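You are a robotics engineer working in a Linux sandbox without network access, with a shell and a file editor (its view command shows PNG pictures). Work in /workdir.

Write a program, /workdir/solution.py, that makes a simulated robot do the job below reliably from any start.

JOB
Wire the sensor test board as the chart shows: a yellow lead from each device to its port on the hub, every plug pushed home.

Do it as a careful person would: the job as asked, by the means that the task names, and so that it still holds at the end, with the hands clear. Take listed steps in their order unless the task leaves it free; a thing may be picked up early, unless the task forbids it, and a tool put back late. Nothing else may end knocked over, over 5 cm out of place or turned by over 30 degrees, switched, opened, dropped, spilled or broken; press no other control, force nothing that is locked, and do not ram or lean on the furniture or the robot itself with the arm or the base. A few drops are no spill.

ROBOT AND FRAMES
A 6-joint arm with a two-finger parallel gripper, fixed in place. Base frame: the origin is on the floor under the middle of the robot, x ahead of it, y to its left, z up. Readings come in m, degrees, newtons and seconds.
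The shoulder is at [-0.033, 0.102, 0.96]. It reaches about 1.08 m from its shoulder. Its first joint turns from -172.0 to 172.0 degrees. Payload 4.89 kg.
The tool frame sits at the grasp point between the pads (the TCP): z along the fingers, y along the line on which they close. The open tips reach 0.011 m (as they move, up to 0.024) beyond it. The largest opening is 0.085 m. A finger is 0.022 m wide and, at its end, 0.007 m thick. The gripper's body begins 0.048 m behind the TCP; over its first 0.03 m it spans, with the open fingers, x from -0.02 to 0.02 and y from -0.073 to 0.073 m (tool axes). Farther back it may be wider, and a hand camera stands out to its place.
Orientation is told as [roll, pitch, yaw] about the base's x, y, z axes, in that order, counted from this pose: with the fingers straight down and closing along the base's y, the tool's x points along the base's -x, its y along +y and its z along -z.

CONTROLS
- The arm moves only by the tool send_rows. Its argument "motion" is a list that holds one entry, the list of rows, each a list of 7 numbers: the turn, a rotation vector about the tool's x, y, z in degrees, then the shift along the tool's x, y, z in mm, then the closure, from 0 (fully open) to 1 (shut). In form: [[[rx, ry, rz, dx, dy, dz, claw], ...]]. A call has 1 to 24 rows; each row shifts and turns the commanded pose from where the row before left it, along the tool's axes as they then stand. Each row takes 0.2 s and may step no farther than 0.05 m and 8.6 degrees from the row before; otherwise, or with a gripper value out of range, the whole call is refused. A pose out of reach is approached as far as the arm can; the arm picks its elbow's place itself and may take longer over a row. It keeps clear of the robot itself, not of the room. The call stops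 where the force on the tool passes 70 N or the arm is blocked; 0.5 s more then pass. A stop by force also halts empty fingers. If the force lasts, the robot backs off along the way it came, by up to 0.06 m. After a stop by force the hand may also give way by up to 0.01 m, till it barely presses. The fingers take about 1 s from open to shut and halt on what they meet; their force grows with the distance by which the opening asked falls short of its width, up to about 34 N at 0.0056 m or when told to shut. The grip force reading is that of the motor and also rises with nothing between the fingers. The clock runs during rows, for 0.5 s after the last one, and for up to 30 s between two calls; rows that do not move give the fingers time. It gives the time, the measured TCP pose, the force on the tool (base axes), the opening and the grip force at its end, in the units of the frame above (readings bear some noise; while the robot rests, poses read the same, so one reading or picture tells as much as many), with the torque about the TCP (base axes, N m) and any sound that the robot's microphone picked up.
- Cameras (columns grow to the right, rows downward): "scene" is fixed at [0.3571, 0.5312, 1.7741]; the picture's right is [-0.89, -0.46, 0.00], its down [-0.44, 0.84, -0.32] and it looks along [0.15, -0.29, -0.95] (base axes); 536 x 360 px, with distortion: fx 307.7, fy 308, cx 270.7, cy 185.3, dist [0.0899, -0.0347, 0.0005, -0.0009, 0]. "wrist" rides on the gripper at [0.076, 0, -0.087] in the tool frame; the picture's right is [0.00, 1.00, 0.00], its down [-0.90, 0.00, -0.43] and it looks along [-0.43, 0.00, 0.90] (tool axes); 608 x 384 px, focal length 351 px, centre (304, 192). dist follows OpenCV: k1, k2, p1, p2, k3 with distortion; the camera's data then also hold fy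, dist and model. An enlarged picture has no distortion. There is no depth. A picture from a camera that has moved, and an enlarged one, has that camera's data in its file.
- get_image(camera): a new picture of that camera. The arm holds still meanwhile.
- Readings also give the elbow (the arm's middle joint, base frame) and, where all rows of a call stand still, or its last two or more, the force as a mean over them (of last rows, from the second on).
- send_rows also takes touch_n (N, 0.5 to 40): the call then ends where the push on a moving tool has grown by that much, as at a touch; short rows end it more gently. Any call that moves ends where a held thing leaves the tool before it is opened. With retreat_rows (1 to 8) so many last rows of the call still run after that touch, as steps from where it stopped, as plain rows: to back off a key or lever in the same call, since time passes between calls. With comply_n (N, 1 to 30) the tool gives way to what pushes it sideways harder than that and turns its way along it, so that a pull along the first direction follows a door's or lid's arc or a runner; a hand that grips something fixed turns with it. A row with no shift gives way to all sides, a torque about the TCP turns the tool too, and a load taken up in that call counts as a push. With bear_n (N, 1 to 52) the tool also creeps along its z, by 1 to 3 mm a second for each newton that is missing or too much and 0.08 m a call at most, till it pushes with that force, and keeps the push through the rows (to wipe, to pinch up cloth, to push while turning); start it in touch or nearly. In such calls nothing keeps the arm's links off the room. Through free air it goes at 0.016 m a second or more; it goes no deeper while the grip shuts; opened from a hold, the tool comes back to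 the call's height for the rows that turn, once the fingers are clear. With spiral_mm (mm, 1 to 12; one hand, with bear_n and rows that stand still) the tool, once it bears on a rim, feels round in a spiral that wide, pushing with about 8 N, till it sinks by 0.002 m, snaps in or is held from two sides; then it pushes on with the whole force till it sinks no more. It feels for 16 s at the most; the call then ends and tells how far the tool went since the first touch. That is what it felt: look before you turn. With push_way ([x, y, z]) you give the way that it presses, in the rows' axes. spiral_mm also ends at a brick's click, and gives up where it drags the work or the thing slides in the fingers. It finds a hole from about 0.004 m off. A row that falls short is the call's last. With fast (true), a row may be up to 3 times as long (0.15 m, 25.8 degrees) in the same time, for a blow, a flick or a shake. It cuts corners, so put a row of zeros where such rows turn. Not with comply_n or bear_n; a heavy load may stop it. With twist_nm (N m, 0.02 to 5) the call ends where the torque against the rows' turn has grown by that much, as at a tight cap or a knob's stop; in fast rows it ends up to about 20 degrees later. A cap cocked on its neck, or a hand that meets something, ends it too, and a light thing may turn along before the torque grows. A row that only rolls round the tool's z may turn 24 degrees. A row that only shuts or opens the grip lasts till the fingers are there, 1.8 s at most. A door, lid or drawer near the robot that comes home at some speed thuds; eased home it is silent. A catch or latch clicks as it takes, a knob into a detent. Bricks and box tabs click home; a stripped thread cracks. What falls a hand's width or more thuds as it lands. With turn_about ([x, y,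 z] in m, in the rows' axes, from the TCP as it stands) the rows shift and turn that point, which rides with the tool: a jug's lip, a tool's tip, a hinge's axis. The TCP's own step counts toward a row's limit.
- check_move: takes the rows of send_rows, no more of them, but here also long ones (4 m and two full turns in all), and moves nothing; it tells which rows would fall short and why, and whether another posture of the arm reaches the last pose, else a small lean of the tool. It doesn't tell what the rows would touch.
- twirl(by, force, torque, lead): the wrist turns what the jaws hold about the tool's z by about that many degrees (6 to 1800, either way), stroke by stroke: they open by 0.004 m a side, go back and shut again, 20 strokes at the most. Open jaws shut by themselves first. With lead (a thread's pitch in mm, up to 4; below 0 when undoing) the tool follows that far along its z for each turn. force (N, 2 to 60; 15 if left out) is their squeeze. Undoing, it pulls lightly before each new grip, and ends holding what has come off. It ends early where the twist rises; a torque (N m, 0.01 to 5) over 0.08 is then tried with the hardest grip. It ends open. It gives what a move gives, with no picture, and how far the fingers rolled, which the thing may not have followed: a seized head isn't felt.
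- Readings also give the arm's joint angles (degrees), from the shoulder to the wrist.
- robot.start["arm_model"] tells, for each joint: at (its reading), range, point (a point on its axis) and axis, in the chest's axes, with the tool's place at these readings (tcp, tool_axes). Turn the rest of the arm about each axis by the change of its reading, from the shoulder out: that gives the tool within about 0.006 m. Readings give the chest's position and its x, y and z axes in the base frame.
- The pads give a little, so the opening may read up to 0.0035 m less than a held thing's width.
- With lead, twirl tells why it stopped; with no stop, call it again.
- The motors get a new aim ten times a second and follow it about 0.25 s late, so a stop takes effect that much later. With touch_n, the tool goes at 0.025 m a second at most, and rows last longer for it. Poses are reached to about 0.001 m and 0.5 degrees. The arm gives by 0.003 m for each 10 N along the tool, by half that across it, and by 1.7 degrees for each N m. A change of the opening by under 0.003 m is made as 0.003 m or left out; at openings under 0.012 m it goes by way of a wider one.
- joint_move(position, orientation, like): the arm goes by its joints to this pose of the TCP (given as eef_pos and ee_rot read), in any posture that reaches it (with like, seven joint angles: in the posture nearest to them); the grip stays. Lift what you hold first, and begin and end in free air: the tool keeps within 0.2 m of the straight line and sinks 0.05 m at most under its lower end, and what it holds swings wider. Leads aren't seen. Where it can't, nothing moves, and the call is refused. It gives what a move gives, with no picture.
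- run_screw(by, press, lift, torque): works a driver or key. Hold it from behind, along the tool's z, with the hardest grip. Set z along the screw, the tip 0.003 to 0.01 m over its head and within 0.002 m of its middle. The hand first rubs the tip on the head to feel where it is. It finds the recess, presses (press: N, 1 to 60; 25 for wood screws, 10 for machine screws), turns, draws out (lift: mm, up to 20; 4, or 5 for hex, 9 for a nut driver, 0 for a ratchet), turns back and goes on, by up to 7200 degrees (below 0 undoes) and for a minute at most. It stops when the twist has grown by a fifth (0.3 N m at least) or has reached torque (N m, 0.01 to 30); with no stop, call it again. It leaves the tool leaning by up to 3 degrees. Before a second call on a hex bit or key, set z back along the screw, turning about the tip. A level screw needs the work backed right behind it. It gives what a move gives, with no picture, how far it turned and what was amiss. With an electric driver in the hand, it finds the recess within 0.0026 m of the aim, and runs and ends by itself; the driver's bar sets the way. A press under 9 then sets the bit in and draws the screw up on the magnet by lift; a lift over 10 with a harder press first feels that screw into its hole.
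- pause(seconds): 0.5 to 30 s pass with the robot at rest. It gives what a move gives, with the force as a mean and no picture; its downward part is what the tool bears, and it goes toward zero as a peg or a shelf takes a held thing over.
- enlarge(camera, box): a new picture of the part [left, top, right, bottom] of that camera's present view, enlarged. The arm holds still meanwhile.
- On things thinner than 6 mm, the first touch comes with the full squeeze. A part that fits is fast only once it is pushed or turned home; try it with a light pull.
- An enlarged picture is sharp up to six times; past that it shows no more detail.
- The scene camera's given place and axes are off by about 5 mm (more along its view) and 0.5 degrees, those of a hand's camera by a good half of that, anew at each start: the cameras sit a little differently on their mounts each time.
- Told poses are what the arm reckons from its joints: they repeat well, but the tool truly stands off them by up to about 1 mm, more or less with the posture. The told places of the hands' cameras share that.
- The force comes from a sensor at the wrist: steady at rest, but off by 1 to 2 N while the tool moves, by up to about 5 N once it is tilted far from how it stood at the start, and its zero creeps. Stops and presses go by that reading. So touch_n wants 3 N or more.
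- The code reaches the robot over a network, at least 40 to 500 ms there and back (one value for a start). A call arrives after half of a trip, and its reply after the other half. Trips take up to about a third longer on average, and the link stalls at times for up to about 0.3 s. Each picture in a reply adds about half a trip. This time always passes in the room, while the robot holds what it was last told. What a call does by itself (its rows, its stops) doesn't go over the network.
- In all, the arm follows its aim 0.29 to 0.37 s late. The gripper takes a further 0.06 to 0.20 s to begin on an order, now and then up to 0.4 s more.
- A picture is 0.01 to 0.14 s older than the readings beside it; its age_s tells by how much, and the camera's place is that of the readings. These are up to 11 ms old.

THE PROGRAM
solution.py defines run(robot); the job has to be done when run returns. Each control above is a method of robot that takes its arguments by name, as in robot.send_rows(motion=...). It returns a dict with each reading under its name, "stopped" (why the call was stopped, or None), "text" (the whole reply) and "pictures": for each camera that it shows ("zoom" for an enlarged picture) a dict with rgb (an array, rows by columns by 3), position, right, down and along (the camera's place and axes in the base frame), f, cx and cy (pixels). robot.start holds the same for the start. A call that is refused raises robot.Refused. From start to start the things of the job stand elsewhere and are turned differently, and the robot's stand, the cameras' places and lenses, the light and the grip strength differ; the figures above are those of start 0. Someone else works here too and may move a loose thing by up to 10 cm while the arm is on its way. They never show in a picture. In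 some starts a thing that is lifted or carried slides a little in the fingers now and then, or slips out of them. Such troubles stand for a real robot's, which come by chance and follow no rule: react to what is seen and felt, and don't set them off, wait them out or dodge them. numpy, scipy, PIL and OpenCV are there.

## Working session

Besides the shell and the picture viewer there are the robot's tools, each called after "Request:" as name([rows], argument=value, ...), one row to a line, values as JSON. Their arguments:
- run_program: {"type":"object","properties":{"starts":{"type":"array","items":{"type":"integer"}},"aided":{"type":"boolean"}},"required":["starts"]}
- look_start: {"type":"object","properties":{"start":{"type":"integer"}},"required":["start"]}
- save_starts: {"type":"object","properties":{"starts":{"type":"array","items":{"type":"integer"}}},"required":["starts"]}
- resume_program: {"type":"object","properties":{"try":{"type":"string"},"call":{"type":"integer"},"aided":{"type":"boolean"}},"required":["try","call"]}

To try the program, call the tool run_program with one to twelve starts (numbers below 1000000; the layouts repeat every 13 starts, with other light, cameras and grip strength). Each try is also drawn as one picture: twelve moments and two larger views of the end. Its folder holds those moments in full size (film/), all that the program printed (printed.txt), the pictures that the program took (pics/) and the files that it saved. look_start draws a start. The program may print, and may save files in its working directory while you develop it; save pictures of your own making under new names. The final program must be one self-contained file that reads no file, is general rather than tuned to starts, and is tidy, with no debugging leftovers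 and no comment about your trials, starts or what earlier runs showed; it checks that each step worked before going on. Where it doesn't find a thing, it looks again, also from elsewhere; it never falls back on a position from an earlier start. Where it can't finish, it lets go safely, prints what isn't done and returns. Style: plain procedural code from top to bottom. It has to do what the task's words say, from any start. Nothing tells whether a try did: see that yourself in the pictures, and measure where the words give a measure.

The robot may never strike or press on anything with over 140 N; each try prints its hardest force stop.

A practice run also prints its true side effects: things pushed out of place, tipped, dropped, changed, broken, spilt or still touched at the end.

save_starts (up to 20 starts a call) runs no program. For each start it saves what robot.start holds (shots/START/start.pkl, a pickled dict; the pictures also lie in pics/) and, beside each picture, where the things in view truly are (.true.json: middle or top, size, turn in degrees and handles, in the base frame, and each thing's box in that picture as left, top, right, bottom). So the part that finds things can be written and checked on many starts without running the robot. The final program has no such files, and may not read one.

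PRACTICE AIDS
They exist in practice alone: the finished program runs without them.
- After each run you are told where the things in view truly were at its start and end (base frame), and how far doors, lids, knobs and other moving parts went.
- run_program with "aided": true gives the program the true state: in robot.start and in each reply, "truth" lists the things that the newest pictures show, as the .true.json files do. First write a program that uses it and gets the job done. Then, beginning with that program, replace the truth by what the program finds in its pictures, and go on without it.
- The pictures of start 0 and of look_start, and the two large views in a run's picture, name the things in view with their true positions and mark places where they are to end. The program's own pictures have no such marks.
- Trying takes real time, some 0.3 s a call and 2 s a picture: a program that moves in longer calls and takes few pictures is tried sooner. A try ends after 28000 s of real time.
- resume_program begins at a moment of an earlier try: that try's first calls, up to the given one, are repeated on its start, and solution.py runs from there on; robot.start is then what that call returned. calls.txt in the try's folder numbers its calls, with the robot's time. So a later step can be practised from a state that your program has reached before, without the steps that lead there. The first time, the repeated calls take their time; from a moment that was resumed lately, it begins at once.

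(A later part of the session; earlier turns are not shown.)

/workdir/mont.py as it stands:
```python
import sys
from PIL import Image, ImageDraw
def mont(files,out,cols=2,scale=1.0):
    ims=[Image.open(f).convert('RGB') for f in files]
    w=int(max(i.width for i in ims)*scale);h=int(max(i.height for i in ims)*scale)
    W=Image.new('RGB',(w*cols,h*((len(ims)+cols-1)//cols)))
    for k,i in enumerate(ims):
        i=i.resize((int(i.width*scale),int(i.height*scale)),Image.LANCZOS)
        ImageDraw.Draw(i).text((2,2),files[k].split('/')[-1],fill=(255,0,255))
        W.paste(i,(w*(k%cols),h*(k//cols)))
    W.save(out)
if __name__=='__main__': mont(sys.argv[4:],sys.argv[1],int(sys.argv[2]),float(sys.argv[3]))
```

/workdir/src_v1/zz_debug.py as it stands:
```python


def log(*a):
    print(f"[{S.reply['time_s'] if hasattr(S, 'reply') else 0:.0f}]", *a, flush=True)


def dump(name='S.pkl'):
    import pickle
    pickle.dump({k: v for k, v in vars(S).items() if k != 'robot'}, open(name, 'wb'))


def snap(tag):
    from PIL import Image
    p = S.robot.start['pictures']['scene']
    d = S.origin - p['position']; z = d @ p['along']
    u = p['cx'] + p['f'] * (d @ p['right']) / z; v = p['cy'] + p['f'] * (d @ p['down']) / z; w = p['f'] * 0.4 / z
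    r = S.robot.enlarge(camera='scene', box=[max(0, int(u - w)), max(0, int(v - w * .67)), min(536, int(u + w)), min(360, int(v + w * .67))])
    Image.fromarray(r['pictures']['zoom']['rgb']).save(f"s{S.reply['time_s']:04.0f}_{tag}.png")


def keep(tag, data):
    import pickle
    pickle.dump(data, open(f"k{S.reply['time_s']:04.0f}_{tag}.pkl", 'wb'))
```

```bash
cd /workdir && cat src/e_plan.py src/f_grip.py
```

```text
# ---------------------------------------------------------------- looking for plugs

def heading_yaw(way):
    """The hand's yaw that puts the camera on the given side."""
    return np.degrees(np.arctan2(-way[1], -way[0]))


def loose(plugs):
    return [p for p in plugs if all(np.linalg.norm(p.face - socket_at(name)) > 0.012 for name in S.seated)]


def inspect(place, yaw, span, distance=0.27):
    """The loose plugs round a place, from two views."""
    poses = vantage(place, yaw, 18, distance, 125, (-0.22 * distance, 0.22 * distance))
    views = []
    for pose in sorted(poses, key=lambda pose: np.linalg.norm(pose[0] - S.at)):
        travel(*pose, headroom=0.14)
        views.append(look(place, span))
    plugs = loose(find_plugs(views))
    log('found', [(*np.round(to_board(p.face) * 100).astype(int).tolist(), round(np.degrees(np.arctan2(p.way[1], p.way[0]))), round(np.degrees(np.arcsin(-p.way[2]))), round(p.score, 2)) for p in plugs])
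    return plugs


def scan_side(side):
    """Look over the table on one side of the board; keep the pictures and the plugs that lie flat there."""
    travel(*vantage(on_board(0.05, side * 0.26, -SOCKET_HEIGHT), side * 80, 15, 0.42, 125)[0])
    views = [look(on_board(x, side * 0.26, -SOCKET_HEIGHT), 0.44) for x in (-0.05, 0.17)]
    plugs = []
    for view in views:
        view.gap = cv2.distanceTransform(np.uint8(view.yellow < 0.5), cv2.DIST_L2, 3)
        plugs += [p for p in find_plugs([view]) if side * to_board(p.face)[1] > 0.135 and p.score > 0.65]
    plugs = distinct(plugs)
    S.sides[side] = (views, plugs)
    log("side", side, [(*np.round(to_board(p.face)[:2] * 100).astype(int).tolist(), round(p.score, 2)) for p in plugs])
    return plugs


def rested(plug):
    """Whether the plug still lies as it did before the present lead was taken."""
    return any(np.linalg.norm(plug.middle - p.middle) < 0.008 and plug.way @ p.way > 0.9
               for _, plugs in S.sides.values() for p in plugs)


def clutter(points):
    """How close points on the table are to the leads that were last seen there, from 0 to 1."""
    gaps = [sample(view.gap, project(view, points), 1e3) * np.linalg.norm(points - view.at, axis=-1) / view.f
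            for views, _ in S.sides.values() for view in views]
    return np.exp(-np.min(gaps, axis=0) / 0.015)


# ---------------------------------------------------------------- planning

def in_hand(slant):
    """Face and way, in the tool frame, of a plug that is gripped at a slant to the fingers."""
    s, c = np.sin(np.radians(slant)), np.cos(np.radians(slant))
    way, inward = np.array([s, 0, c]), np.sign(slant) * np.array([c, 0, -s])
    corners = np.array([[-FINGER_HALF, 0, FINGER_TIP], [FINGER_HALF, 0, FINGER_TIP]])
    return ((corners @ inward).min() + 0.0058) * inward + ((corners @ way).max() + 0.0035) * way, way


def upright():
    """Face and way, in the tool frame, of a plug that is gripped from behind."""
    return np.array([0, 0, FINGER_TIP + 0.0095]), np.array([0.0, 0.0, 1.0])


def poses_for(face, way, hold, rolls):
    """Tool poses, rolled about a plug's axis, that have the plug in the given hold."""
    level = unit(np.cross(way, UP)) if abs(way[2]) < 0.9999 else np.array([0.0, 1.0, 0.0])
    rolls = np.radians(np.asarray(rolls))[:, None]
    closing = np.cos(rolls) * level + np.sin(rolls) * np.cross(way, level)
    outside = np.stack([np.broadcast_to(way, closing.shape), closing, np.cross(way, closing)], -1)
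    axes = outside @ np.array([hold[1], [0, 1, 0], np.cross(hold[1], [0, 1, 0])])
    return face - axes @ hold[0], axes


def grips(plug, slant, others):
    """Tool poses that grip a plug at a slant, with their costs."""
    rolls = np.array([0, 5, -5, 10, -10, 15, -15, 25, -25, 45, -45, 70, -70, 90])
    at, axes = poses_for(plug.face, plug.way, in_hand(slant), np.concatenate([rolls, rolls + 180]))
    points, radii, _ = body_points(at, axes, JAWS)
    lift = np.clip(0.0006 - (room_at(points[:, :12]) - radii[:12]).min(-1), 0, 0.003)
    at = at + lift[:, None] * UP
    cost = strain(at, axes, JAWS, others, 0.001) + 0.5 * strain(at + 0.06 * UP, axes, JAWS)
    return at, axes, cost + 2 * axes[:, 2, 1] ** 2 + 250 * lift


def cord_side(hold, axes):
    """The level direction in which the cord leaves the hand while its plug points down."""
    return unit(axes[..., 0] * [1, 1, 0]) * (1 if hold[1][0] < -0.4 else -1)


def insertions(hold, name, toward):
    """Tool poses that have a held plug home in a socket, with their costs. The cord should leave toward a place."""
    at, axes = poses_for(socket_at(name) + SEAT * UP, -UP, hold, range(0, 360, 10))
    cost = strain(at, axes, 0.022, slack=0.001) + 0.5 * strain(at + 0.1 * UP, axes, 0.022)
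    away = cord_side(hold, axes)
    eyes = at + axes @ (LENS + 0.02 * LENS_AXES[:, 2])
    cost += sum(0.5 * np.exp(-np.linalg.norm(eyes - socket_at(n) - 0.06 * UP, axis=1) / 0.03) for n in S.seated)
    cost += 0.6 * (np.arccos(np.clip(away @ unit((toward - socket_at(name)) * [1, 1, 0]), -1, 1)) / (np.pi / 2)) ** 2
    return at, axes, cost


def plan_grip(plug, others, name=None, toward=None):
    """The cheapest grip of a plug, for a socket or else just to move it: its cost and the tool pose."""
    best = (np.inf, None)
    for slant in (25, 30, 35, 40, 45, 52, -35, -45) if name else (45, 60, 75, 90, 105, -60, -75, -90):
        at, axes, cost = grips(plug, slant, others)
        if name and np.isfinite(cost.min()):
            cost += insertions(in_hand(slant), name, toward)[2].min() + abs(slant) / 25 + 0.5 * (slant < 0)
        elif not name:
            cost += axes[:, 2, 2] + 1
        if cost.min() < best[0]:
            best = (cost.min(), (at[cost.argmin()], axes[cost.argmin()]))
    return best


def lying(face, way):
    """A plug as it would lie flat there."""
    on_plate = np.all(np.abs(to_board(face)[:2]) < (0.15, 0.2))
    face = np.array([*face[:2], S.table + RADIUS + on_plate * PLATE_HEIGHT])
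    return SimpleNamespace(face=face, way=way, middle=face - 0.017 * way)


def crowding(plug):
    """How much is in the way of a plug that is to lie there."""
    line = plug.face + np.linspace(0.02, -0.07, 7)[:, None] * plug.way
    return clutter(line).mean() + np.exp(-(room_at(line + 0.03 * UP).min() - 0.01) / 0.008)


def landing(port, side):
    """Where to set down a lead's free plug while its other plug goes into the port."""
    best = (np.inf, None)
    for heading in np.radians(np.arange(0, 360, 10)):
        way = direction(heading, 0)
        plug = lying(socket_at(port) + 0.25 * way, way)
        x, y, _ = to_board(plug.face)
        if abs(x - 0.01) < 0.09:
            cost = 2 * crowding(plug) + 60 * x ** 2 + 3 * (side * y < 0) + sum(
                2 * np.exp(-np.linalg.norm(plug.face - tried) / 0.05) for tried in S.landings)
            cost += min(grips(plug, slant, [])[2].min() + slant / 25 for slant in (35, 45, 52))
            if cost < best[0]:
                best = (cost, plug.face)
    if best[1] is None:
        raise Trouble("there is no room to lay the lead out")
    log("landing", round(best[0], 2), np.round(to_board(best[1]), 3))
    S.landings.append(best[1])
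    return best[1]


# ---------------------------------------------------------------- gripping and plugging in

def take(plug, pose):
    """Grip a plug with the tool in the given pose, and lift it a little."""
    at, axes = pose
    face, way = (plug.face - at) @ axes, plug.way @ axes
    log("grip slant", round(np.degrees(np.arctan2(way[0], way[2]))), np.round(angles_of(axes, at)), np.round(to_board(plug.face), 3), np.round(plug.way, 2))
    back = unit(UP - 0.6 * axes[:, 2])
    travel(at + 0.035 * back, axes, headroom=0.14)
    for gap in (0.012, 0.0):
        close = fit_plug([look(plug.middle, 0.09)], plug.face, plug.way)
        log("recheck", close and (round(close.score, 2), np.round((close.middle - plug.middle) * 1000, 1)))
        if close is None or close.score < 0.6 or np.linalg.norm(close.middle - plug.middle) > 0.006:
            raise Trouble("the plug is no longer where it was seen")
        at, plug = at + close.middle - plug.middle, close
        glide([(at + (gap + 0.003) * back, axes), (at + gap * back, axes)], step=0.008)
    set_grip(0)
    log("closed", S.reply["grip_width"], S.reply["grip_force"], S.reply["contact_force"])
    S.stray = plug.middle
    if holding():
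        S.held = (face * [1, 0, 1], way)
        glide([(at + 0.03 * UP, axes)], step=0.012)
    if not holding():
        raise Trouble("the plug was missed")


def measure_hold():
    """Find how the held plug sits between the fingers, from the edges of its band and body."""
    face, way = S.held
    view = look(S.at + S.axes @ (face - 0.01 * way), 0.1)
    slant = np.arctan2(way[0], way[2])
    slide, side, turn = (v.reshape(-1, 1) for v in np.meshgrid(
        np.arange(-0.01, 0.0101, 0.00025), np.arange(-0.004, 0.0041, 0.001), np.radians(np.arange(-24, 25, 2))))
    ways = np.hstack([np.sin(slant + turn), 0 * turn, np.cos(slant + turn)])
    faces = face + 0.015 * (ways - way) + slide * way + side * np.cross([0, 1, 0], way)
    fronts = np.cross([0, 1, 0], ways) * np.sign(np.cross([0, 1, 0], way) @ (LENS - face))
    arc = np.radians(np.linspace(-36, 36, 5))[:, None]
    rim = 0.007 * (np.cos(arc) * fronts[:, None] + np.sin(arc) * [0, 1, 0])
    pixels_per_mm = view.f / 130
    red = cv2.GaussianBlur(np.log(view.rgb[..., 0] + 8), (0, 0), 0.35 * pixels_per_mm)
    rise = np.gradient(red, axis=0) * pixels_per_mm * (-1 if (way @ LENS_AXES)[1] > 0 else 1)
    steps = [sample(rise, project(view, view.tool_at + ((faces - s * ways)[:, None] + rim) @ view.tool_axes.T), 0).mean(-1)
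             for s in EDGES]
    band = np.minimum(-steps[0], 1) + np.minimum(steps[1], 1)
    score = band + np.minimum(np.abs(steps[2]), 0.5) - 0.03 * ((slide / 0.004) ** 2 + (side / 0.0012) ** 2 + (turn / 0.14) ** 2)[:, 0]
    k = score.argmax()
    log("hold", np.round([slide[k, 0] * 1000, side[k, 0] * 1000, np.degrees(turn[k, 0])], 1), np.round([v[k] for v in steps], 2))
    keep("hold", (view, S.held, (faces[k], ways[k])))
    if min(-steps[0][k], steps[1][k]) > 0.15:
        S.held = (faces[k], ways[k])


def see_socket(name):
    """The socket's place as the camera shows it now, or as surveyed if its hole does not stand out."""
    view = look(socket_at(name) + 0.01 * UP, 0.1)
    step = 0.0002
    grid = plane_grid(socket_at(name), np.eye(3)[0], np.eye(3)[1], (0.0075, 0.0075), step)
    patch = plane_grid(np.zeros(3), np.eye(3)[0], np.eye(3)[1], (0.0055, 0.0055), step)
    hole = np.clip((np.linalg.norm(patch, axis=-1) - 0.0031) / 0.0005 + 0.5, 0, 1)
    score, place = best_match(flatten(view, view.rgb.mean(2), grid), hole)
    log("hole", round(score, 2), np.round((grid[place] - socket_at(name)) * 1000, 1))
    keep("hole", view)
    return grid[place] if score > 0.8 else socket_at(name)


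def pose_over(place, hold, axes):
    """The tool pose, turned like the given axes, that has a plug upright with its face at the place."""
    places, turns = poses_for(place, -UP, hold, range(0, 360, 2))
    k = dot(turns[:, :, 1], axes[:, 1]).argmax()
    return places[k], turns[k]


def push_home(at, axes):
    """Lower the held plug to where it would be home and push; tells whether it snapped in."""
    glide([(at + 0.013 * UP, axes)], step=0.006)
    S.heard = ""
    glide([(at - 0.008 * UP, axes)], step=0.002, touch_n=12)
    log("touch", np.round((S.at - at) * 1000, 1), S.heard)
    if 0.0075 < S.at[2] - at[2] < 0.014:
        note(S.robot.send_rows(motion=[[[0, 0, 0, 0, 0, 0, 1.0]] * 3], bear_n=21, spiral_mm=4,
                               push_way=[float(v) for v in -UP @ S.axes]))
        S.aim = (S.at, S.axes)
        log("SPIRAL", np.round((S.at - at) * 1000, 1), S.halt[:50], S.heard)
    for force in (22, 31):
        if "snap" not in S.heard and S.at[2] - at[2] < 0.0075:
            glide([(S.at - 0.0007 * force * UP, axes)], step=0.002, touch_n=force)
            log("pushed", force, np.round((S.at - at) * 1000, 1), S.heard)
    return "snap" in S.heard


def release():
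    """Ease off and open the fingers a little."""
    glide([(S.at + 0.0005 * UP, S.axes)])
    set_grip(JAWS)
    S.held = None


def withdraw():
    """Draw the open fingers back from a plug and up."""
    back = -S.axes[:, 2]
    glide([(S.at + 0.02 * back + 0.01 * UP, S.axes), (S.at + 0.05 * back + 0.07 * UP, S.axes)], step=0.015)


def grip_from_behind(name, rise=0.0):
    """Bring the open fingers upright over a plug that stands in this socket, and shut them."""
    at, axes = pose_over(socket_at(name) + (SEAT + rise) * UP, upright(), S.axes)
    glide([(at + 0.003 * UP, axes), (at, axes)], step=0.01, turn=5.0)
    set_grip(0)
    log("regrip", S.reply["grip_width"], S.reply["contact_force"])


def press_shoulder(name):
    """Let a half-inserted plug find its own line, and push on its shoulder; tells whether it snapped in."""
    release()
    grip_from_behind(name, 0.027)
    S.heard = ""
    glide([(S.at - 0.02 * UP, S.axes)], step=0.002, touch_n=28)
    log("SHOULDER", S.heard, np.round(S.at[2] - S.origin[2], 4))
    if "snap" in S.heard:
        return True
    release()
    grip_from_behind(name, 0.005)
    if not holding():
        raise Trouble("the plug fell out of its socket")
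    S.held = upright()
    return False


def plug_in(name, toward):
    """Push the held plug home and open the fingers. Further tries come in from the side, to brush cords away."""
    tried = []
    for attempt in range(9):
        places, turns, cost = insertions(S.held, name, toward)
        cost += sum(np.clip(turns[:, :, 1] @ closing - 0.7, 0, 1) * 4 for closing in tried)
        if not np.isfinite(cost.min()):
            raise Trouble("the plug cannot be brought to its socket as it is held")
        at, axes = places[cost.argmin()], turns[cost.argmin()]
        log("insert", name, round(cost.min(), 2), np.round(angles_of(axes, at)))
        travel(at + HOVER * UP, axes, headroom=0.12)
        measure_hold()
        at, axes = pose_over(socket_at(name) + SEAT * UP, S.held, axes)
        shifts = 0.016 * direction(2.4 * np.arange(attempt, attempt + 8), 0)
        free = np.isfinite(strain(at + 0.014 * UP + shifts, np.array([axes] * 8), 0.016))
        aside = shifts[free.argmax()] * (attempt > 0 and free.any())
        low = (0.014 if attempt else 0.025) * UP
        glide([(at + HOVER * UP + aside, axes), (at + low + 0.003 * UP + aside, axes), (at + low + aside, axes)], step=0.016)
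        if S.halt or not holding():
            raise Trouble("the plug did not get to its socket")
        at, axes = pose_over(see_socket(name) + SEAT * UP, S.held, axes)
        if push_home(at, axes) or attempt % 3 == 1 and S.at[2] - at[2] < 0.0065 and press_shoulder(name):
            S.seated.append(name)
            release()
            return
        snap("failed")
        tried.append(axes[:, 1])
        glide([(S.at + 0.02 * UP, S.axes)], step=0.005)
    raise Trouble("the plug did not go home")


def pull_out(name):
    """With the fingers open round a seated plug or just above it: grip it from behind and pull it out."""
    grip_from_behind(name)
    if not holding() or S.reply["grip_width"] > 0.0155:
        raise Trouble("the seated plug was not gripped cleanly")
    S.heard, others_popped = "", S.popped
    glide([(S.at + 0.018 * UP, S.axes)], step=0.003, touch_n=35)
    log("pulled", S.heard, S.halt[:40])
    if "pop" not in S.heard and S.halt:
        raise Trouble("the plug did not come out")
    S.seated.remove(name)
    S.held, S.popped = upright(), others_popped


def lift_lead():
    """Raise the held plug until its lead hangs clear of the others; where it catches, pull from another side."""
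    for k in range(8):
        clear = glide([(np.array([*S.at[:2], S.table + 0.45]), S.axes)], step=0.005, touch_n=6)
        if not holding():
            raise Trouble("the plug slipped out of the fingers")
        if clear or "out of reach" in S.halt:
            return
        aside = S.at + 0.06 * direction(2.4 * k, 0)
        glide([(np.array([*aside[:2], max(S.at[2] - 0.05, S.table + 0.15)]), S.axes)], step=0.01)
    raise Trouble("the lead is caught")


def lay_out(name, port, spot):
    """Lift the whole lead and trail its free plug over the spot, in line with the port, on the way to a socket."""
    at, axes, cost = insertions(S.held, name, spot)
    inward = unit((socket_at(port) - spot) * [1, 1, 0])
    over = at - socket_at(name) + spot - 0.05 * cord_side(S.held, axes) - (0.02 if name == port else 0.06) * inward
    path = [over + 0.32 * UP, over + 0.25 * UP, over + 0.08 * inward + 0.225 * UP]
    k = (cost + 10 * sum(~arm_at(places, axes)[2] for places in path)).argmin()
    over_board = to_board(S.at)[1] * np.sign(to_board(spot)[1]) < 0.15
    travel(path[0][k], axes[k], headroom=0.42 if over_board else 0.34)
    note(S.robot.pause(seconds=1.5))
    glide([(places[k], axes[k]) for places in path[1:]] + [(at[k] + HOVER * UP, axes[k])], step=0.02)
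    S.stray = spot
    if not holding():
        raise Trouble("the plug slipped out of the fingers")


def put_down(choices):
    """Lay the held plug flat at the best of the given places, and let go."""
    options = []
    now = S.axes @ S.held[1]
    for plug in choices:
        at, axes = poses_for(plug.face + 0.001 * UP, plug.way, S.held, (0, 180))
        cost = strain(at, axes, JAWS, slack=0.003) + 1 - axes[:, :, 1] @ S.axes[:, 1] + 0.5 * (1 - plug.way @ now)
        cost += 3 * crowding(plug) + 2 * np.linalg.norm(plug.face - S.at)
        if np.isfinite(cost.min()):
            farther = lying(plug.face - 0.025 * plug.way, plug.way)
            cost += min(9, *(grips(plug, slant, [])[2].min() + grips(farther, slant, [])[2].min() + slant / 25 for slant in (35, 45)))
            options.append((cost.min(), at[cost.argmin()], axes[cost.argmin()], plug))
    if not options:
        raise Trouble("there is no place to lay the plug")
    cost, at, axes, plug = min(options, key=lambda option: option[0])
    log("PUT DOWN", round(cost, 2), np.round(to_board(plug.face), 3), np.round(plug.way, 2))
    travel(at + 0.02 * UP, axes, headroom=0.06)
    glide([(at, axes)], step=0.004, touch_n=5)
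    release()
    withdraw()
    S.stray = plug.middle
    return plug


def beside_board(side):
    """Places for a loose lead's plug next to the board."""
    return [lying(on_board(x, side * y), spin(S.yaw) @ direction(np.radians(heading * side), 0))
            for x, y, heading in product((-0.07, -0.02, 0.03, 0.08), (0.17, 0.22, 0.26), (-40, -65, -90))]


def round_socket(name):
    """Places for the free plug of a lead that is in this socket."""
    ways = direction(np.radians(np.arange(0, 360, 12)), 0)
    places = [lying(socket_at(name) + far * way, way) for way in ways for far in (0.2, 0.25)]
    return [p for p in places if abs(to_board(p.face)[0]) < 0.1 and abs(to_board(p.face)[1]) > 0.16]


def nearest(plugs, place, within):
    """The plug nearest to a place, and the others."""
    plugs = sorted((p for p in plugs if p.score > 0.75), key=lambda p: np.linalg.norm(p.middle - place))
    if not plugs or np.linalg.norm(plugs[0].middle - place) > within:
        S.shunned.append(place)
        raise Trouble("no plug is where one was expected")
    return plugs[0], plugs[1:]


def pick_up(plug, others, name, toward, places):
    """Grip a plug so that it can go into the socket; one that lies badly is first moved to one of the places."""
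    for _ in range(3):
        pose = plan_grip(plug, others, name, toward)[1]
        if pose:
            return take(plug, pose)
        pose = plan_grip(plug, others)[1]
        if pose is None:
            break
        take(plug, pose)
        laid = put_down(places)
        plug, others = nearest(inspect(laid.middle, heading_yaw(laid.way), 0.22), laid.middle, 0.08)
    S.shunned.append(plug.middle)
    raise Trouble("the plug cannot be gripped where it lies")
```

```bash
cd /workdir && cat src/g_job.py src/z_main.py src/zz_debug.py build.py sm.py kept.py
```

```text
# ---------------------------------------------------------------- the job

def fresh(plug):
    return all(np.linalg.norm(plug.middle - place) > 0.012 for place in S.shunned)


def in_open(plug):
    return np.abs(to_board(plug.middle)[:2]).max() > 0.135


def search(places, wanted):
    """Look at the places in turn until wanted plugs show; gives those and all that were seen there."""
    for place in places:
        plugs = inspect(np.array([*place[:2], S.table + 0.015]), -80 * np.sign(to_board(place)[1]), 0.4, 0.32)
        found = [p for p in plugs if fresh(p) and wanted(p)]
        if found:
            return found, plugs
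    return [], []


def take_lead(first, port, side):
    """Grip a loose lead by a plug; gives the spot for its other plug."""
    plugs = []
    if S.stray is not None:
        plugs = search([S.stray], lambda p: p.score > 0.7 and in_open(p) and not rested(p))[0]
    for where in (side, -side):
        plugs = plugs or [p for p in scan_side(where) if fresh(p)]
    everywhere = [on_board(x, y) for y in (0.3, -0.3, 0.1, -0.1, 0.42, -0.42) for x in (-0.07, 0.15)]
    plugs = plugs or search(everywhere, lambda p: p.score > 0.72)[0]
    if not plugs:
        S.shunned.clear()
        raise Trouble("no loose lead was found")
    spot = landing(port, side)
    plug = min(plugs, key=lambda p: min(plan_grip(p, [q for q in plugs if q is not p], first, spot)[0], 5)
               + 8 * np.linalg.norm(p.face - spot))
    plug, others = nearest(inspect(plug.middle, heading_yaw(plug.way), 0.18), plug.middle, 0.03)
    pick_up(plug, others, first, spot, beside_board(np.sign(to_board(plug.face)[1])))
    if not in_open(plug):
        lift_lead()
    return spot


def take_back(name):
    """Pull a half-wired lead out by the plug in this socket, and lift it clear of the others."""
    at, axes = poses_for(socket_at(name) + SEAT * UP, -UP, upright(), range(0, 360, 10))
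    heading = spin(S.yaw) @ direction(np.pi / 2 + 1.1 * S.setbacks, 0)
    k = (strain(at, axes, JAWS) + strain(at + 0.3 * UP, axes, JAWS).clip(0, 2) + 3 * (axes[:, :, 1] @ heading) ** 2).argmin()
    travel(at[k] + HOVER * UP, axes[k], headroom=0.14)
    if not glide([(at[k] + 0.003 * UP, axes[k])], step=0.005, touch_n=10):
        raise Trouble("the fingers did not get down to the seated plug")
    pull_out(name)
    lift_lead()


def finish_lead(device, port):
    """Find the free plug of the lead that is in the port, and push it into the device."""
    def doubt(plug):
        out = (plug.face - socket_at(port)) * [1, 1, 0]
        return 5 * rested(plug) + 5 * (np.linalg.norm(out) > 0.345) + 1 - unit(plug.way * [1, 1, 0]) @ unit(out)

    side = np.sign(to_board(S.stray)[1])
    wanted, plugs = search([S.stray, on_board(0.1, 0.22 * side), on_board(-0.1, 0.22 * side)],
                           lambda p: in_open(p) and doubt(p) < 1.0)
    snap("lying")
    if not wanted:
        S.stray = None
        raise Trouble("the lead's free plug was not found")
    plug = min(wanted, key=lambda p: doubt(p) - 2 * p.score)
    others = [p for p in plugs if p is not plug and p.score > 0.75]
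    if plug.score < 0.82:
        plug, others = nearest(inspect(plug.middle, heading_yaw(plug.way), 0.18), plug.middle, 0.015)
    pick_up(plug, others, device, socket_at(port), round_socket(port))
    plug_in(device, socket_at(port))
    withdraw()
    snap("done")


def check_plugs():
    """Look at the plugs from three sides, and strike those from the list that do not sit at their depth."""
    S.popped = False
    shares = []
    for yaw, pitch in ((0, 8), (85, 8), (-85, 8)):
        travel(*vantage(S.origin + 0.02 * UP, np.degrees(S.yaw) + yaw, pitch, 0.44, 135)[0])
        view = look(S.origin + 0.02 * UP, 0.52)
        keep("check", view)
        row = []
        for name in S.seated:
            front = unit((view.at - socket_at(name)) * [1, 1, 0])
            rim = 0.007 * np.array([spin(angle) @ front for angle in (-0.6, 0, 0.6)])
            points = socket_at(name) + rim + np.array([0.011, 0.014, 0.02])[:, None, None] * UP
            row.append(sample(view.yellow, project(view, points)).mean(1).min())
        shares.append(row)
    log("check", S.seated, np.round(np.array(shares, float) * 9).tolist())
    S.seated = [name for name, seen in zip(S.seated, np.transpose(shares)) if np.sum(seen < 0.4) < 2]


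def let_go():
    """After trouble: set down what the hand still holds beside the hub, open it and rise."""
    if S.held and S.reply["grip_width"] < 0.0015:
        S.stray = S.at
    elif S.held:
        side = 1 if to_board(S.at if S.stray is None else S.stray)[1] > 0 else -1
        S.stray = on_board(0, side * 0.2, -SOCKET_HEIGHT)
        at, axes = poses_for(S.stray + 0.03 * UP, -UP, S.held, range(0, 360, 10))
        cost = np.minimum(strain(at, axes, JAWS), 9) - axes[:, :, 1] @ S.axes[:, 1]
        glide(route((at[cost.argmin()], axes[cost.argmin()]), 0.12), step=0.025)
        glide([(S.at - 0.025 * UP, S.axes)], step=0.004, touch_n=5)
    release()
    withdraw()


def wire(device, port):
    """Bring the lead of a device on from where it stands: first into the port, then into the device."""
    side = np.sign(PORTS[port][1] if abs(PORTS[port][1]) > 0.04 else DEVICES[device][1] or PORTS[port][1])
    if port not in S.seated or S.stray is None:
        first = port
        if device in S.seated or port in S.seated:
            spot = landing(port, side)
            take_back(device if device in S.seated else port)
        else:
            # Among other leads only an upright hand keeps clear, so the grip is changed in the device's socket.
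            first = port if len(S.seated) < 6 else device
            spot = take_lead(first, port, side)
        lay_out(first, port, spot)
        plug_in(first, spot)
        if first != port:
            pull_out(first)
            plug_in(port, spot)
        withdraw()
    finish_lead(device, port)


def connect(device, port):
    """Wire one device, with fresh tries after trouble."""
    S.landings, S.shunned, S.stray = [], [], None
    for S.setbacks in range(TRIES):
        log("=====", device)
        dump(f"S{S.reply['time_s']:04.0f}.pkl")
        try:
            return wire(device, port)
        except Trouble as trouble:
            log("TROUBLE", trouble)
            snap("trouble")
            let_go()
        if S.popped:
            check_plugs()
        if S.setbacks % 4 == 3 and port in S.seated:
            S.stray = None
    raise Trouble("too many tries at the lead of " + device)


def run(robot):
    S.robot, S.chest, S.focal = robot, np.array(robot.start["chest position"]), robot.start["pictures"]["wrist"]["f"]
    S.table, S.origin, S.chart = S.chest[2] - 0.22, None, None
    S.mount, S.balance = np.zeros(6), np.ones(3)
    S.claw, S.held, S.heard, S.popped = 0.0, None, "", False
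    S.seated, S.sides, S.stray = [], {}, None
    note(robot.start)
    S.aim = (S.at, S.axes)
    pairs = {}
    try:
        survey_board()
        pairs = read_chart()
        log("board", np.round(S.origin, 3), round(np.degrees(S.yaw)), pairs)
        set_grip(JAWS)
        scan_side(-1)
        order = sorted(pairs, key=lambda d: (-abs(PORTS[pairs[d]][1]), PORTS[pairs[d]][1] * DEVICES[d][1] > 0 and abs(DEVICES[d][1]) > 0.1, -PORTS[pairs[d]][1], -PORTS[pairs[d]][0]))
        for _ in range(14):
            todo = [device for device in order if device not in S.seated or pairs[device] not in S.seated]
            if not todo:
                break
            begun = [device for device in todo if device in S.seated or pairs[device] in S.seated]
            device = (begun or todo)[0]
            connect(device, pairs[device])
            if S.popped or len(todo) == 1:
                check_plugs()
    except Trouble as trouble:
        print("Stopped:", trouble)
        let_go()
    for device in DEVICES:
        if device not in S.seated or pairs[device] not in S.seated:
            print("Not done: the lead of", device)
    log("SEATED", len(S.seated))




def log(*a):
    with open("log.txt", "a") as f:
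        print(f"[{S.reply['time_s'] if hasattr(S, 'reply') else 0:.0f}]", *a, file=f)


def dump(name='S.pkl'):
    import pickle
    pickle.dump({k: v for k, v in vars(S).items() if k != 'robot'}, open(name, 'wb'))


def snap(tag):
    from PIL import Image
    if not hasattr(S, 'scene'):
        S.scene = {k: v for k, v in S.robot.get_image(camera='scene')['pictures']['scene'].items() if k != 'rgb'}
    p = S.scene
    d = S.origin - p['position']; z = d @ p['along']
    u = p['cx'] + p['f'] * (d @ p['right']) / z; v = p['cy'] + p['f'] * (d @ p['down']) / z; w = p['f'] * 0.4 / z
    r = S.robot.enlarge(camera='scene', box=[max(0, int(u - w)), max(0, int(v - w * .67)), min(536, int(u + w)), min(360, int(v + w * .67))])
    Image.fromarray(r['pictures']['zoom']['rgb']).save(f"s{S.reply['time_s']:04.0f}_{tag}.png")


def keep(tag, data):
    import pickle
    pickle.dump(data, open(f"k{S.reply['time_s']:04.0f}_{tag}.pkl", 'wb'))


def resume(robot, path, **more):
    import pickle
    vars(S).update(pickle.load(open('/workdir/runs/' + path, 'rb')))
    S.robot = robot
    vars(S).update(more)
    note(robot.start)
    S.aim = (S.at, S.axes)
import sys,glob,re
main=sys.argv[1]
parts=sorted(glob.glob('/workdir/src/[a-y]_*.py'))
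s=''.join(open(p).read() for p in parts)+open('/workdir/src/'+main).read()
s+=open('/workdir/src/zz_debug.py').read()
open('/workdir/solution.py','w').write(s)
import sys,glob,re,os
# brief summary of runs
for d in sorted(glob.glob(f'/workdir/runs/{sys.argv[1]}_start*')):
    if not os.path.exists(d+'/log.txt'): continue
    out=[]; last=''
    for l in open(d+'/log.txt'):
        l=l.strip(); t=l.split(']')[0][1:]; b=l.split('] ',1)[-1]
        if b.startswith('board'): out.append(b[:32])
        elif b.startswith('====='): out.append('\n '+t+' '+b[6:]+':')
        elif b.startswith('grip slant'):
            n=[float(x) for x in re.findall(r'-?\d+\.?\d*',b)]
            import math
            out.append('g%d(%d,%d h%d d%d)'%(n[0],round(n[4]*100),round(n[5]*100),math.degrees(math.atan2(n[8],n[7])),math.degrees(math.asin(-n[9]))))
        elif b.startswith('closed'):
            n=[float(x) for x in re.findall(r'-?\d+\.?\d*',b)]
            if not 0.013<n[0]<0.0146 or max(map(abs,n[2:]))>7: out.append(b)
            gf=n[1]
        elif b.startswith('insert'): out.append('>'+re.match(r'insert (.*?) \d+\.\d+ \[',b).group(1))
        elif b.startswith('hold'):
            n=[float(x) for x in re.findall(r'-?\d+\.?\d*',b)]
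            if abs(n[0])>3 or abs(n[2])>6 or min(-n[3],n[4])<0.3: out.append(t+':'+b)
        elif b.startswith('HEARD pop'): pop=True; last='pop'; out.append('pop')
        elif b.startswith('pulled pop'): out.pop() if out[-1]=='pop' else 0
        elif b.startswith('pushed 31') or re.match(r'TROUBLE|STOPPED|SPIRAL|SHOULDER|PUT|HEARD|route|pulled|NOTE',b): out.append(t+':'+b[:75])
        elif b.startswith('SEATED'): out.append('\n '+t+' '+b+' grip %s'%gf)
    print(os.path.basename(d),*out)
import pickle,numpy as np,glob,sys,off
from PIL import Image
from mont import mont
# kept.py RUN cols scale patterns...
m=off.load(); fs=[]
for pat in sys.argv[4:]:
    for f in sorted(glob.glob(f'runs/{sys.argv[1]}/{pat}')):
        if f.endswith('.png'): fs.append(f); continue
        v=pickle.load(open(f,'rb')); v=v[0] if isinstance(v,tuple) else v
        o='v/'+f.split('/')[-1][:-4]+'.png'; Image.fromarray((255*(v.rgb/255)**0.7).astype(np.uint8)).save(o); fs.append(o)
mont(fs,'v/m.png',int(sys.argv[2]),float(sys.argv[3]))
```

```bash
cd /workdir && python3 sm.py 022 && ls runs/022_start2 | head -120 | tr '\n' ' '
```

```text
022_start2 board [0.605 0.311 0.779] 0 {'BE 
 36 BELT: g35(-7,24 h-79 d0) >1 g35(-12,28 h140 d0) >BELT 
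 132 NEST B: g45(0,24 h-85 d0) >5 g40(-5,33 h87 d0) >NEST B 
 224 GATE: g35(-4,-26 h61 d0) >8 g30(-12,-28 h-143 d5) >GATE 
 321 CLAMP: g35(0,-22 h96 d0) >CLAMP >2 g25(-3,-25 h-87 d26) >CLAMP 
 430 AIR: g52(8,23 h-77 d0) >AIR >6 g45(-2,28 h89 d0) >AIR 
 538 NEST A: g90(15,22 h-88 d0) 561:PUT DOWN 2.42 [ 0.03   0.22  -0.031] [ 0.42 -0.91  0.  ] g52(2,22 h-96 d0) >NEST A 619:SPIRAL [-1.4  0.   1. ] stopped in row 3: it sank and bears again, or is h 624:pushed 31 [-0.7  0.8 -2.3] >NEST A 635:hold [-5.7 -1.  -2. ] [-0.92  0.65  0.57] 646:pushed 31 [ 0.2 -0.8  2.2] 656:SHOULDER snap 0.0555 >3 678:pushed 31 [-0.7 -0.8  0.2] >3 695:pushed 31 [ 0.3  0.5 -0.6] 704:SHOULDER  0.0568 >3 746:TROUBLE no plug is where one was expected 
 751 NEST A: 766:TROUBLE the lead's free plug was not found 
 772 NEST A: >3 823:hold [ 9.3  1.  -4. ] [-0.48  0.81 -0.01] g45(8,21 h116 d18) >NEST A 
 875 READY: g30(16,-24 h98 d0) >READY >7 945:pushed 31 [-0.3 -1.5 -0.6] >7 962:pushed 31 [-0.7 -0.8  2.1] 970:SHOULDER  0.0573 >7 983:hold [  7.8   0.  -14. ] [-0.59  0.77  0.78] 995:pushed 31 [ 5.9 -0.7 -0.4] >7 1001:hold [-6. -1. -8.] [-1.   -0.05  1.1 ] 1013:pushed 31 [ 0.4 -1.9 -8.3] >7 1025:hold [-4.  0. 10.] [-0.16  0.46  0.52] 1036:pushed 31 [ 0.2 -0.6 -6.6] 1045:SHOULDER  0.0391 1051:TROUBLE the plug fell out of its socket 
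 1056 READY: g40(3,-23 h-75 d8) >READY >7 g52(3,-20 h-158 d5) closed 0.014 32.0 [-0.6, 2.3, 9.3] >READY 1168:SPIRAL [-0.2 -4.  -2. ] stopped in row 3: it sank and bears again, or is h  
 1192 SEATED 14 grip 32.0
022_start3 board [0.655 0.21  0.778] 0 {'BE 
 33 BELT: g35(-7,25 h-60 d0) >1 g35(-11,28 h139 d0) >BELT 
 124 NEST B: g35(0,27 h-76 d0) >5 g30(-7,34 h96 d0) >NEST B 
 208 GATE: g35(-3,-25 h92 d0) >8 g35(-4,-31 h-118 d0) >GATE 
 296 CLAMP: g35(5,-26 h83 d0) >CLAMP >2 g45(-3,-23 h-86 d6) >CLAMP 410:SPIRAL [-1.   0.3  3. ] 
 417 AIR: g52(9,22 h-88 d0) >AIR 472:SPIRAL [-9.7  0.3  0.7] stopped in row 3: it sank and bears again, or is h 476:pushed 31 [-9.1  0.6 -1.4] >AIR 481:hold [-2.7 -1.  24. ] [-0.93  0.83 -0.11] 493:SPIRAL [0.4 3.3 2.9] stopped in row 3: it sank and bears again, or is h sna >6 g45(-1,26 h87 d0) >AIR 
 550 NEST A: g105(23,24 h-76 d0) 572:PUT DOWN 2.39 [ 0.08   0.26  -0.031] [ 0.42 -0.91  0.  ] g90(7,26 h-98 d0) 595:PUT DOWN 2.27 [-0.02   0.17  -0.027] [-0. -1.  0.] 601:STOPPED stopped in row 6: the force on the tool changed by as much as was a g35(-2,17 h-108 d0) >NEST A >3 653:hold [ 5.5  2.  24. ] [-0.8   0.33 -0.12] 665:pushed 31 [ 2.4 -3.3 -9.1] >3 670:hold [-2.2  0.   0. ] [-0.11  0.02 -0.06] 680:pushed 31 [ 1.3  0.4 -6.3] 689:SHOULDER  0.0336 694:TROUBLE the plug fell out of its socket 
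 699 NEST A: g30(12,-28 h87 d0) >NEST A >3 g35(-7,21 h137 d5) >NEST A 
 823 READY: g60(8,10 h41 d33) 896:TROUBLE the plug is no longer where it was seen 
 900 READY: g60(8,10 h41 d32) 971:TROUBLE the plug is no longer where it was seen 
 976 READY: g60(8,10 h41 d32) 1050:TROUBLE the plug is no longer where it was seen 
 1054 READY: g60(8,10 h41 d33) 1129:TROUBLE the plug is no longer where it was seen 
 1134 READY: g60(8,10 h41 d32) 1204:TROUBLE the plug is no longer where it was seen 
 1208 READY: g-60(8,10 h41 d33) 1289:PUT DOWN 3.56 [-0.02   0.17  -0.027] [ 0.77 -0.64  0.  ] 1297:STOPPED stopped in row 6: the force on the tool changed by as much as was a g52(-1,18 h5 d-1) closed 0.0139 34.2 [-0.3, 9.8, -1.7] >READY >7 g52(-1,-20 h-68 d2) >READY 
 1448 SEATED 14 grip 34.3
022_start4 board [0.504 0.309 0.779] 0 {'BE 
 38 BELT: g35(-7,28 h-62 d0) >1 g35(-11,28 h141 d0) >BELT 
 144 NEST B: g35(0,25 h-80 d0) >5 g40(-5,34 h88 d0) >NEST B 
 243 GATE: g35(4,-26 h108 d0) >8 g40(13,-29 h-39 d0) >GATE 
 348 CLAMP: g35(-3,-27 h76 d0) >CLAMP >2 410:hold [-1.5  0.   0. ] [-0.26  0.99  0.13] g40(-5,-22 h-128 d8) >CLAMP 
 466 AIR: g90(9,28 h-109 d0) 488:PUT DOWN 2.37 [-0.02   0.17  -0.027] [-0. -1.  0.] g30(-2,17 h-91 d-2) >AIR >6 g52(0,25 h86 d0) >AIR 600:SPIRAL [ 1.1  0.4 -1.5] stopped in row 3: it sank and bears again, or is h  
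 605 NEST A: g90(20,27 h-88 d0) 631:PUT DOWN 2.4 [ 0.08   0.26  -0.031] [ 0.42 -0.91  0.  ] g52(8,26 h-92 d0) >NEST A >3 g40(0,21 h70 d15) >NEST A 
 754 READY: g30(12,-24 h111 d0) >READY >7 g45(9,-24 h-45 d0) >READY 
 887 SEATED 14 grip 41.5
022_start5 board [0.605 0.261 0.778] 0 {'BE 
 40 BELT: g40(-8,25 h-98 d0) >1 g30(-7,30 h130 d0) >BELT 
 149 NEST B: g52(-1,27 h-94 d0) >5 199:SPIRAL [ 1.  -0.3  0.8] stopped in row 3: it sank and bears again, or is h  g35(-7,31 h111 d0) >NEST B 
 250 GATE: g35(-3,-25 h122 d0) >8 g30(1,-33 h-96 d4) >GATE 
 365 CLAMP: g30(5,-21 h67 d0) >CLAMP >2 429:hold [-4.  0. -2.] [-0.79  0.99  0.13] 444:SPIRAL [1.2 3.7 3.7] stopped in row 3: it sank and bears again, or is h sna g40(-3,-23 h-81 d8) >CLAMP 
 491 AIR: g52(8,22 h-86 d0) >AIR 532:hold [ 1.5 -1.  10. ] [-0.88  0.68  0.41] 545:SPIRAL [-2.5 -1.8  1.3] stopped in row 3: it sank and bears again, or is h 550:pushed 31 [-1.7 -1.9 -2.9] >AIR 557:hold [-5.7 -1.   4. ] [-0.83  0.85  0.29] 569:pushed 31 [ 0.2 -0.6  3.6] 580:SHOULDER snap 0.054 >6 g40(-2,24 h124 d0) >AIR 
 648 NEST A: g35(23,22 h-58 d0) >NEST A 710:pulled  stopped in row 7: the held thing left th 710:TROUBLE the plug did not come out 
 717 NEST A: >3 766:hold [-3.5 -1.  -4. ] [-0.38  0.34  0.02] g25(1,16 h117 d29) >NEST A 808:hold [5. 1. 8.] [-1.22  1.03  0.42] 
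 824 READY: g30(13,-23 h85 d0) >READY >7 g40(0,-28 h-83 d0) >READY 
 963 SEATED 14 grip 37.7
S0036.pkl S0132.pkl S0224.pkl S0321.pkl S0430.pkl S0538.pkl S0751.pkl S0772.pkl S0875.pkl S1056.pkl calls.txt film film.png k0076_hold.pkl k0078_hole.pkl k0119_hold.pkl k0121_hole.pkl k0167_hold.pkl k0169_hole.pkl k0210_hold.pkl k0213_hole.pkl k0268_hold.pkl k0270_hole.pkl k0308_hold.pkl k0310_hole.pkl k0359_hold.pkl k0361_hole.pkl k0379_hold.pkl k0381_hole.pkl k0416_hold.pkl k0418_hole.pkl k0468_hold.pkl k0470_hole.pkl k0489_hold.pkl k0491_hole.pkl k0524_hold.pkl k0526_hole.pkl k0607_hold.pkl k0609_hole.pkl k0635_hold.pkl k0638_hole.pkl k0667_hold.pkl k0669_hole.pkl k0683_hold.pkl k0686_hole.pkl k0716_hold.pkl k0718_hole.pkl k0823_hold.pkl k0826_hole.pkl k0862_hold.pkl k0864_hole.pkl k0913_hold.pkl k0916_hole.pkl k0934_hold.pkl k0937_hole.pkl k0951_hold.pkl k0954_hole.pkl k0983_hold.pkl k0986_hole.pkl k1001_hold.pkl k1004_hole.pkl k1025_hold.pkl k1028_hole.pkl k1096_hold.pkl k1098_hole.pkl k1118_hold.pkl k1120_hole.pkl k1156_hold.pkl k1159_hole.pkl k1180_check.pkl k1184_check.pkl k1192_check.pkl log.txt pics printed.txt s0099_lying.png s0132_done.png s0190_lying.png s0224_done.png s0289_lying.png s0321_done.png s0402_lying.png s0430_done.png s0510_lying.png s0538_done.png s0624_failed.png s0678_failed.png s0709_failed.png s0740_lying.png s0746_trouble.png s0766_lying.png s0766_trouble.png s0847_lying.png s0875_done.png s0945_failed.png s0976_failed.png s0995_failed.png s1013_failed.png s1051_trouble.png s1138_lying.png s1172_done.png solution.py 
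```

```bash
cd /workdir && python3 kept.py 022_start2 3 0.8 'k0667*' 'k0669*' 'k0686*' 'k0934*' 'k0937*' 'k0954*' && sed -n '/NEST A/,$p' runs/022_start2/log.txt | grep -A60 '\[538\]' | head -90 | cut -c1-150
```

```text
[538] ===== NEST A
[543] drift [-1.8  2.3 -0.9]
[543] side 1.0 [(15, 23, 0.93), (19, 23, 0.92)]
[543] landing 2.79 [-0.021  0.224 -0.031]
[550] found [(15, 23, -3, -88, 0, 0.98), (19, 23, -3, -88, 0, 0.98)]
[550] grip slant 90 [92.  0.  0.] [ 0.15   0.225 -0.031] [ 0.03 -1.   -0.  ]
[555] recheck (0.97, array([-0.4,  0.4,  0. ]))
[557] recheck (0.97, array([0.2, 0.1, 0. ]))
[560] closed 0.0136 31.0 [0.4, -0.4, 0.5]
[561] PUT DOWN 2.42 [ 0.03   0.22  -0.031] [ 0.42 -0.91  0.  ]
[577] found [(2, 22, -3, -97, 0, 0.97)]
[577] grip slant 52 [ 75.  37. -13.] [ 0.023  0.215 -0.031] [-0.12 -0.99 -0.  ]
[581] recheck (0.97, array([0.1, 0.1, 0. ]))
[583] recheck (0.97, array([-0.2,  0. ,  0. ]))
[586] closed 0.0136 31.8 [-1.5, 1.5, -0.4]
[604] insert NEST A 1.61 [-80. -52.   0.]
[607] hold [ 0.8 -1.  -4. ] [-1.01  0.6   0.43]
[609] hole 0.42 [ 0.4 -2.2  0. ]
[613] touch [-0.5 -0.2 10.6] 
[619] SPIRAL [-1.4  0.   1. ] stopped in row 3: it sank and bears again, or is h 
[621] pushed 22 [-1.2  0.9  0.4] 
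[624] pushed 31 [-0.7  0.8 -2.3] 
[626] insert NEST A 0.87 [140. -48.   0.]
[635] drift [-0.5  0.1  2.5]
[635] hold [-5.7 -1.  -2. ] [-0.92  0.65  0.57]
[638] hole 0.8 [-2.2  1.8  0. ]
[642] touch [-0.6 -0.9  5. ] 
[644] pushed 22 [-0.1 -1.2  4. ] 
[646] pushed 31 [ 0.2 -0.8  2.2] 
[653] regrip 0.0072 [-0.2, 0.2, -0.4]
[656] SHOULDER snap 0.0555
[662] regrip 0.0136 [-0.6, -0.2, -0.1]
[664] HEARD pop
[664] pulled pop 
[664] insert 3 0.28 [100.   0.   0.]
[667] hold [-0.5  0.   0. ] [-0.79  0.61 -0.11]
[669] hole -0.12 [-1.2 -2.2  0. ]
[673] touch [-0.8 -0.8  3.9] 
[675] pushed 22 [-0.8 -0.7  3. ] 
[678] pushed 31 [-0.7 -0.8  0.2] 
[680] insert 3 0.79 [50.  0.  0.]
[683] hold [-1.5 -1.   0. ] [-1.01  0.75  0.07]
[686] hole 0.65 [0.2 0.  0. ]
[690] touch [-0.2 -0.4  2.6] 
[692] pushed 22 [-0.1 -0.4  1.2] 
[695] pushed 31 [ 0.3  0.5 -0.6] 
[701] regrip 0.0076 [-0.3, 0.8, -0.7]
[704] SHOULDER  0.0568
[709] regrip 0.0136 [-0.2, 0.4, -0.2]
[711] insert 3 0.94 [150.   0.   0.]
[716] hold [-0.2  0.  -2. ] [-0.6   0.78 -0.01]
[718] hole 0.24 [-2.2 -2.2  0. ]
[722] touch [-1.  -0.8  5.9] 
[724] pushed 22 [-1.1 -0.8  1.7] snap
[740] found [(13, 19, -2, 59, 28, 0.81)]
[746] found []
[746] TROUBLE no plug is where one was expected
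[751] ===== NEST A
[756] found [(13, 19, -3, 59, 28, 0.8)]
[761] found [(14, 19, -3, 57, 30, 0.86)]
[766] found []
```

View /workdir/v/m.png

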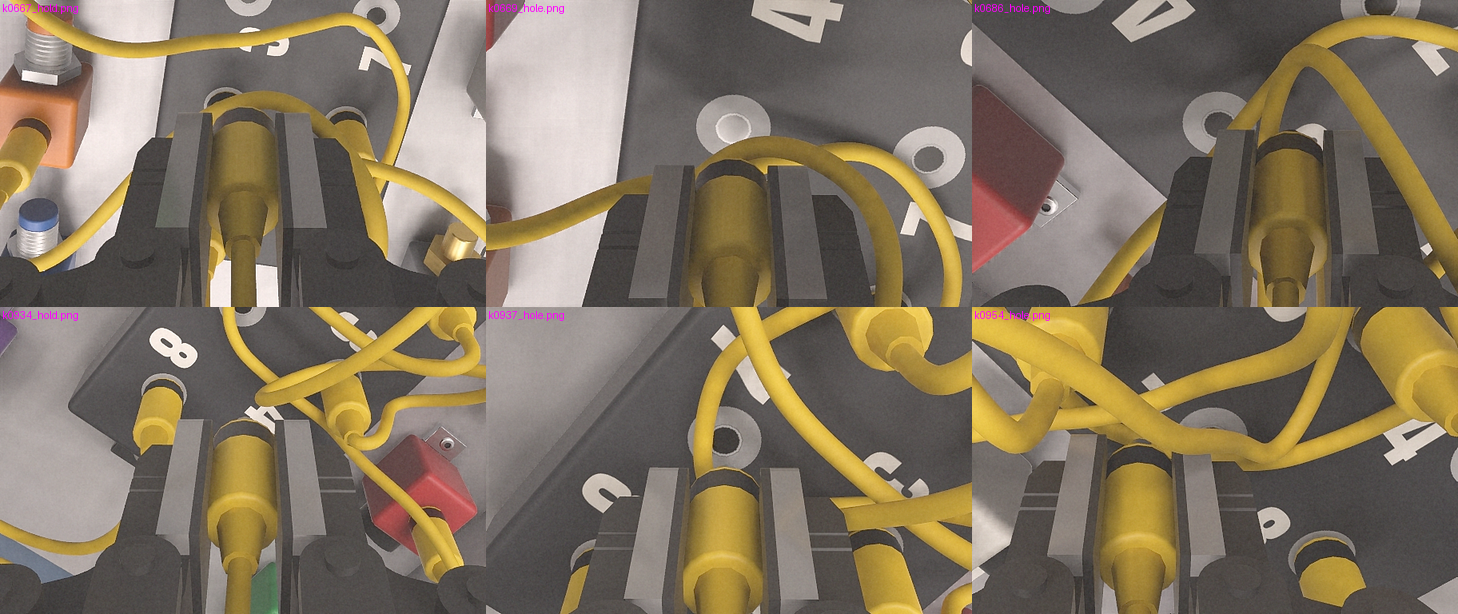

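```bash
cd /workdir && echo "31 snap: $(cat runs/0[12]*/log.txt 2>/dev/null | grep -c 'pushed 31.*snap')  31 all: $(cat runs/0[12]*/log.txt 2>/dev/null| grep -c 'pushed 31')  22 snap: $(cat runs/0[12]*/log.txt | grep -c 'pushed 22.*snap') touch snap: $(cat runs/0[12]*/log.txt | grep -c 'touch .*snap')"; grep -h 'pushed 31.*snap' -B2 runs/0[12]*/log.txt | cut -c1-80 | head -20; awk -F'[][]' '$2>=694 && $2<=900' runs/022_start3/log.txt | grep -E 'found|side|====|TROU|recheck' | cut -c1-170; python3 kept.py 022_start3 2 0.9 's0694*' 's0823*'
```

```text
31 snap: 0  31 all: 14  22 snap: 68 touch snap: 0
[694] TROUBLE the plug fell out of its socket
[699] ===== NEST A
[710] found []
[716] side 1.0 []
[723] side -1.0 [(12, -28, 0.89), (16, -28, 0.88)]
[728] found [(16, -28, -3, 87, 0, 0.98), (12, -28, -3, 87, 0, 0.98), (14, -28, 4, 87, -1, 0.62)]
[732] recheck (0.97, array([ 0.1, -0.1,  0. ]))
[734] recheck (0.97, array([0.2, 0.1, 0. ]))
[797] found [(-7, 21, -3, 138, 5, 0.92)]
[801] recheck (0.96, array([ 0.8, -0.3,  0.1]))
[803] recheck (0.96, array([ 0.2, -0.1,  0. ]))
[823] ===== READY
[827] side -1.0 []
[834] side 1.0 []
[843] found []
[848] found []
[857] found []
[862] found []
[871] found [(8, 10, -2, 44, 24, 0.63), (-9, 7, -2, -88, 32, 0.56)]
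[884] found [(8, 10, -2, 41, 33, 0.77), (3, 6, 3, 85, -7, 0.59)]
[893] found [(8, 10, -3, 41, 33, 0.95)]
[896] recheck (0.57, array([-1.8,  1.7,  0.2]))
[896] TROUBLE the plug is no longer where it was seen
[900] ===== READY
```

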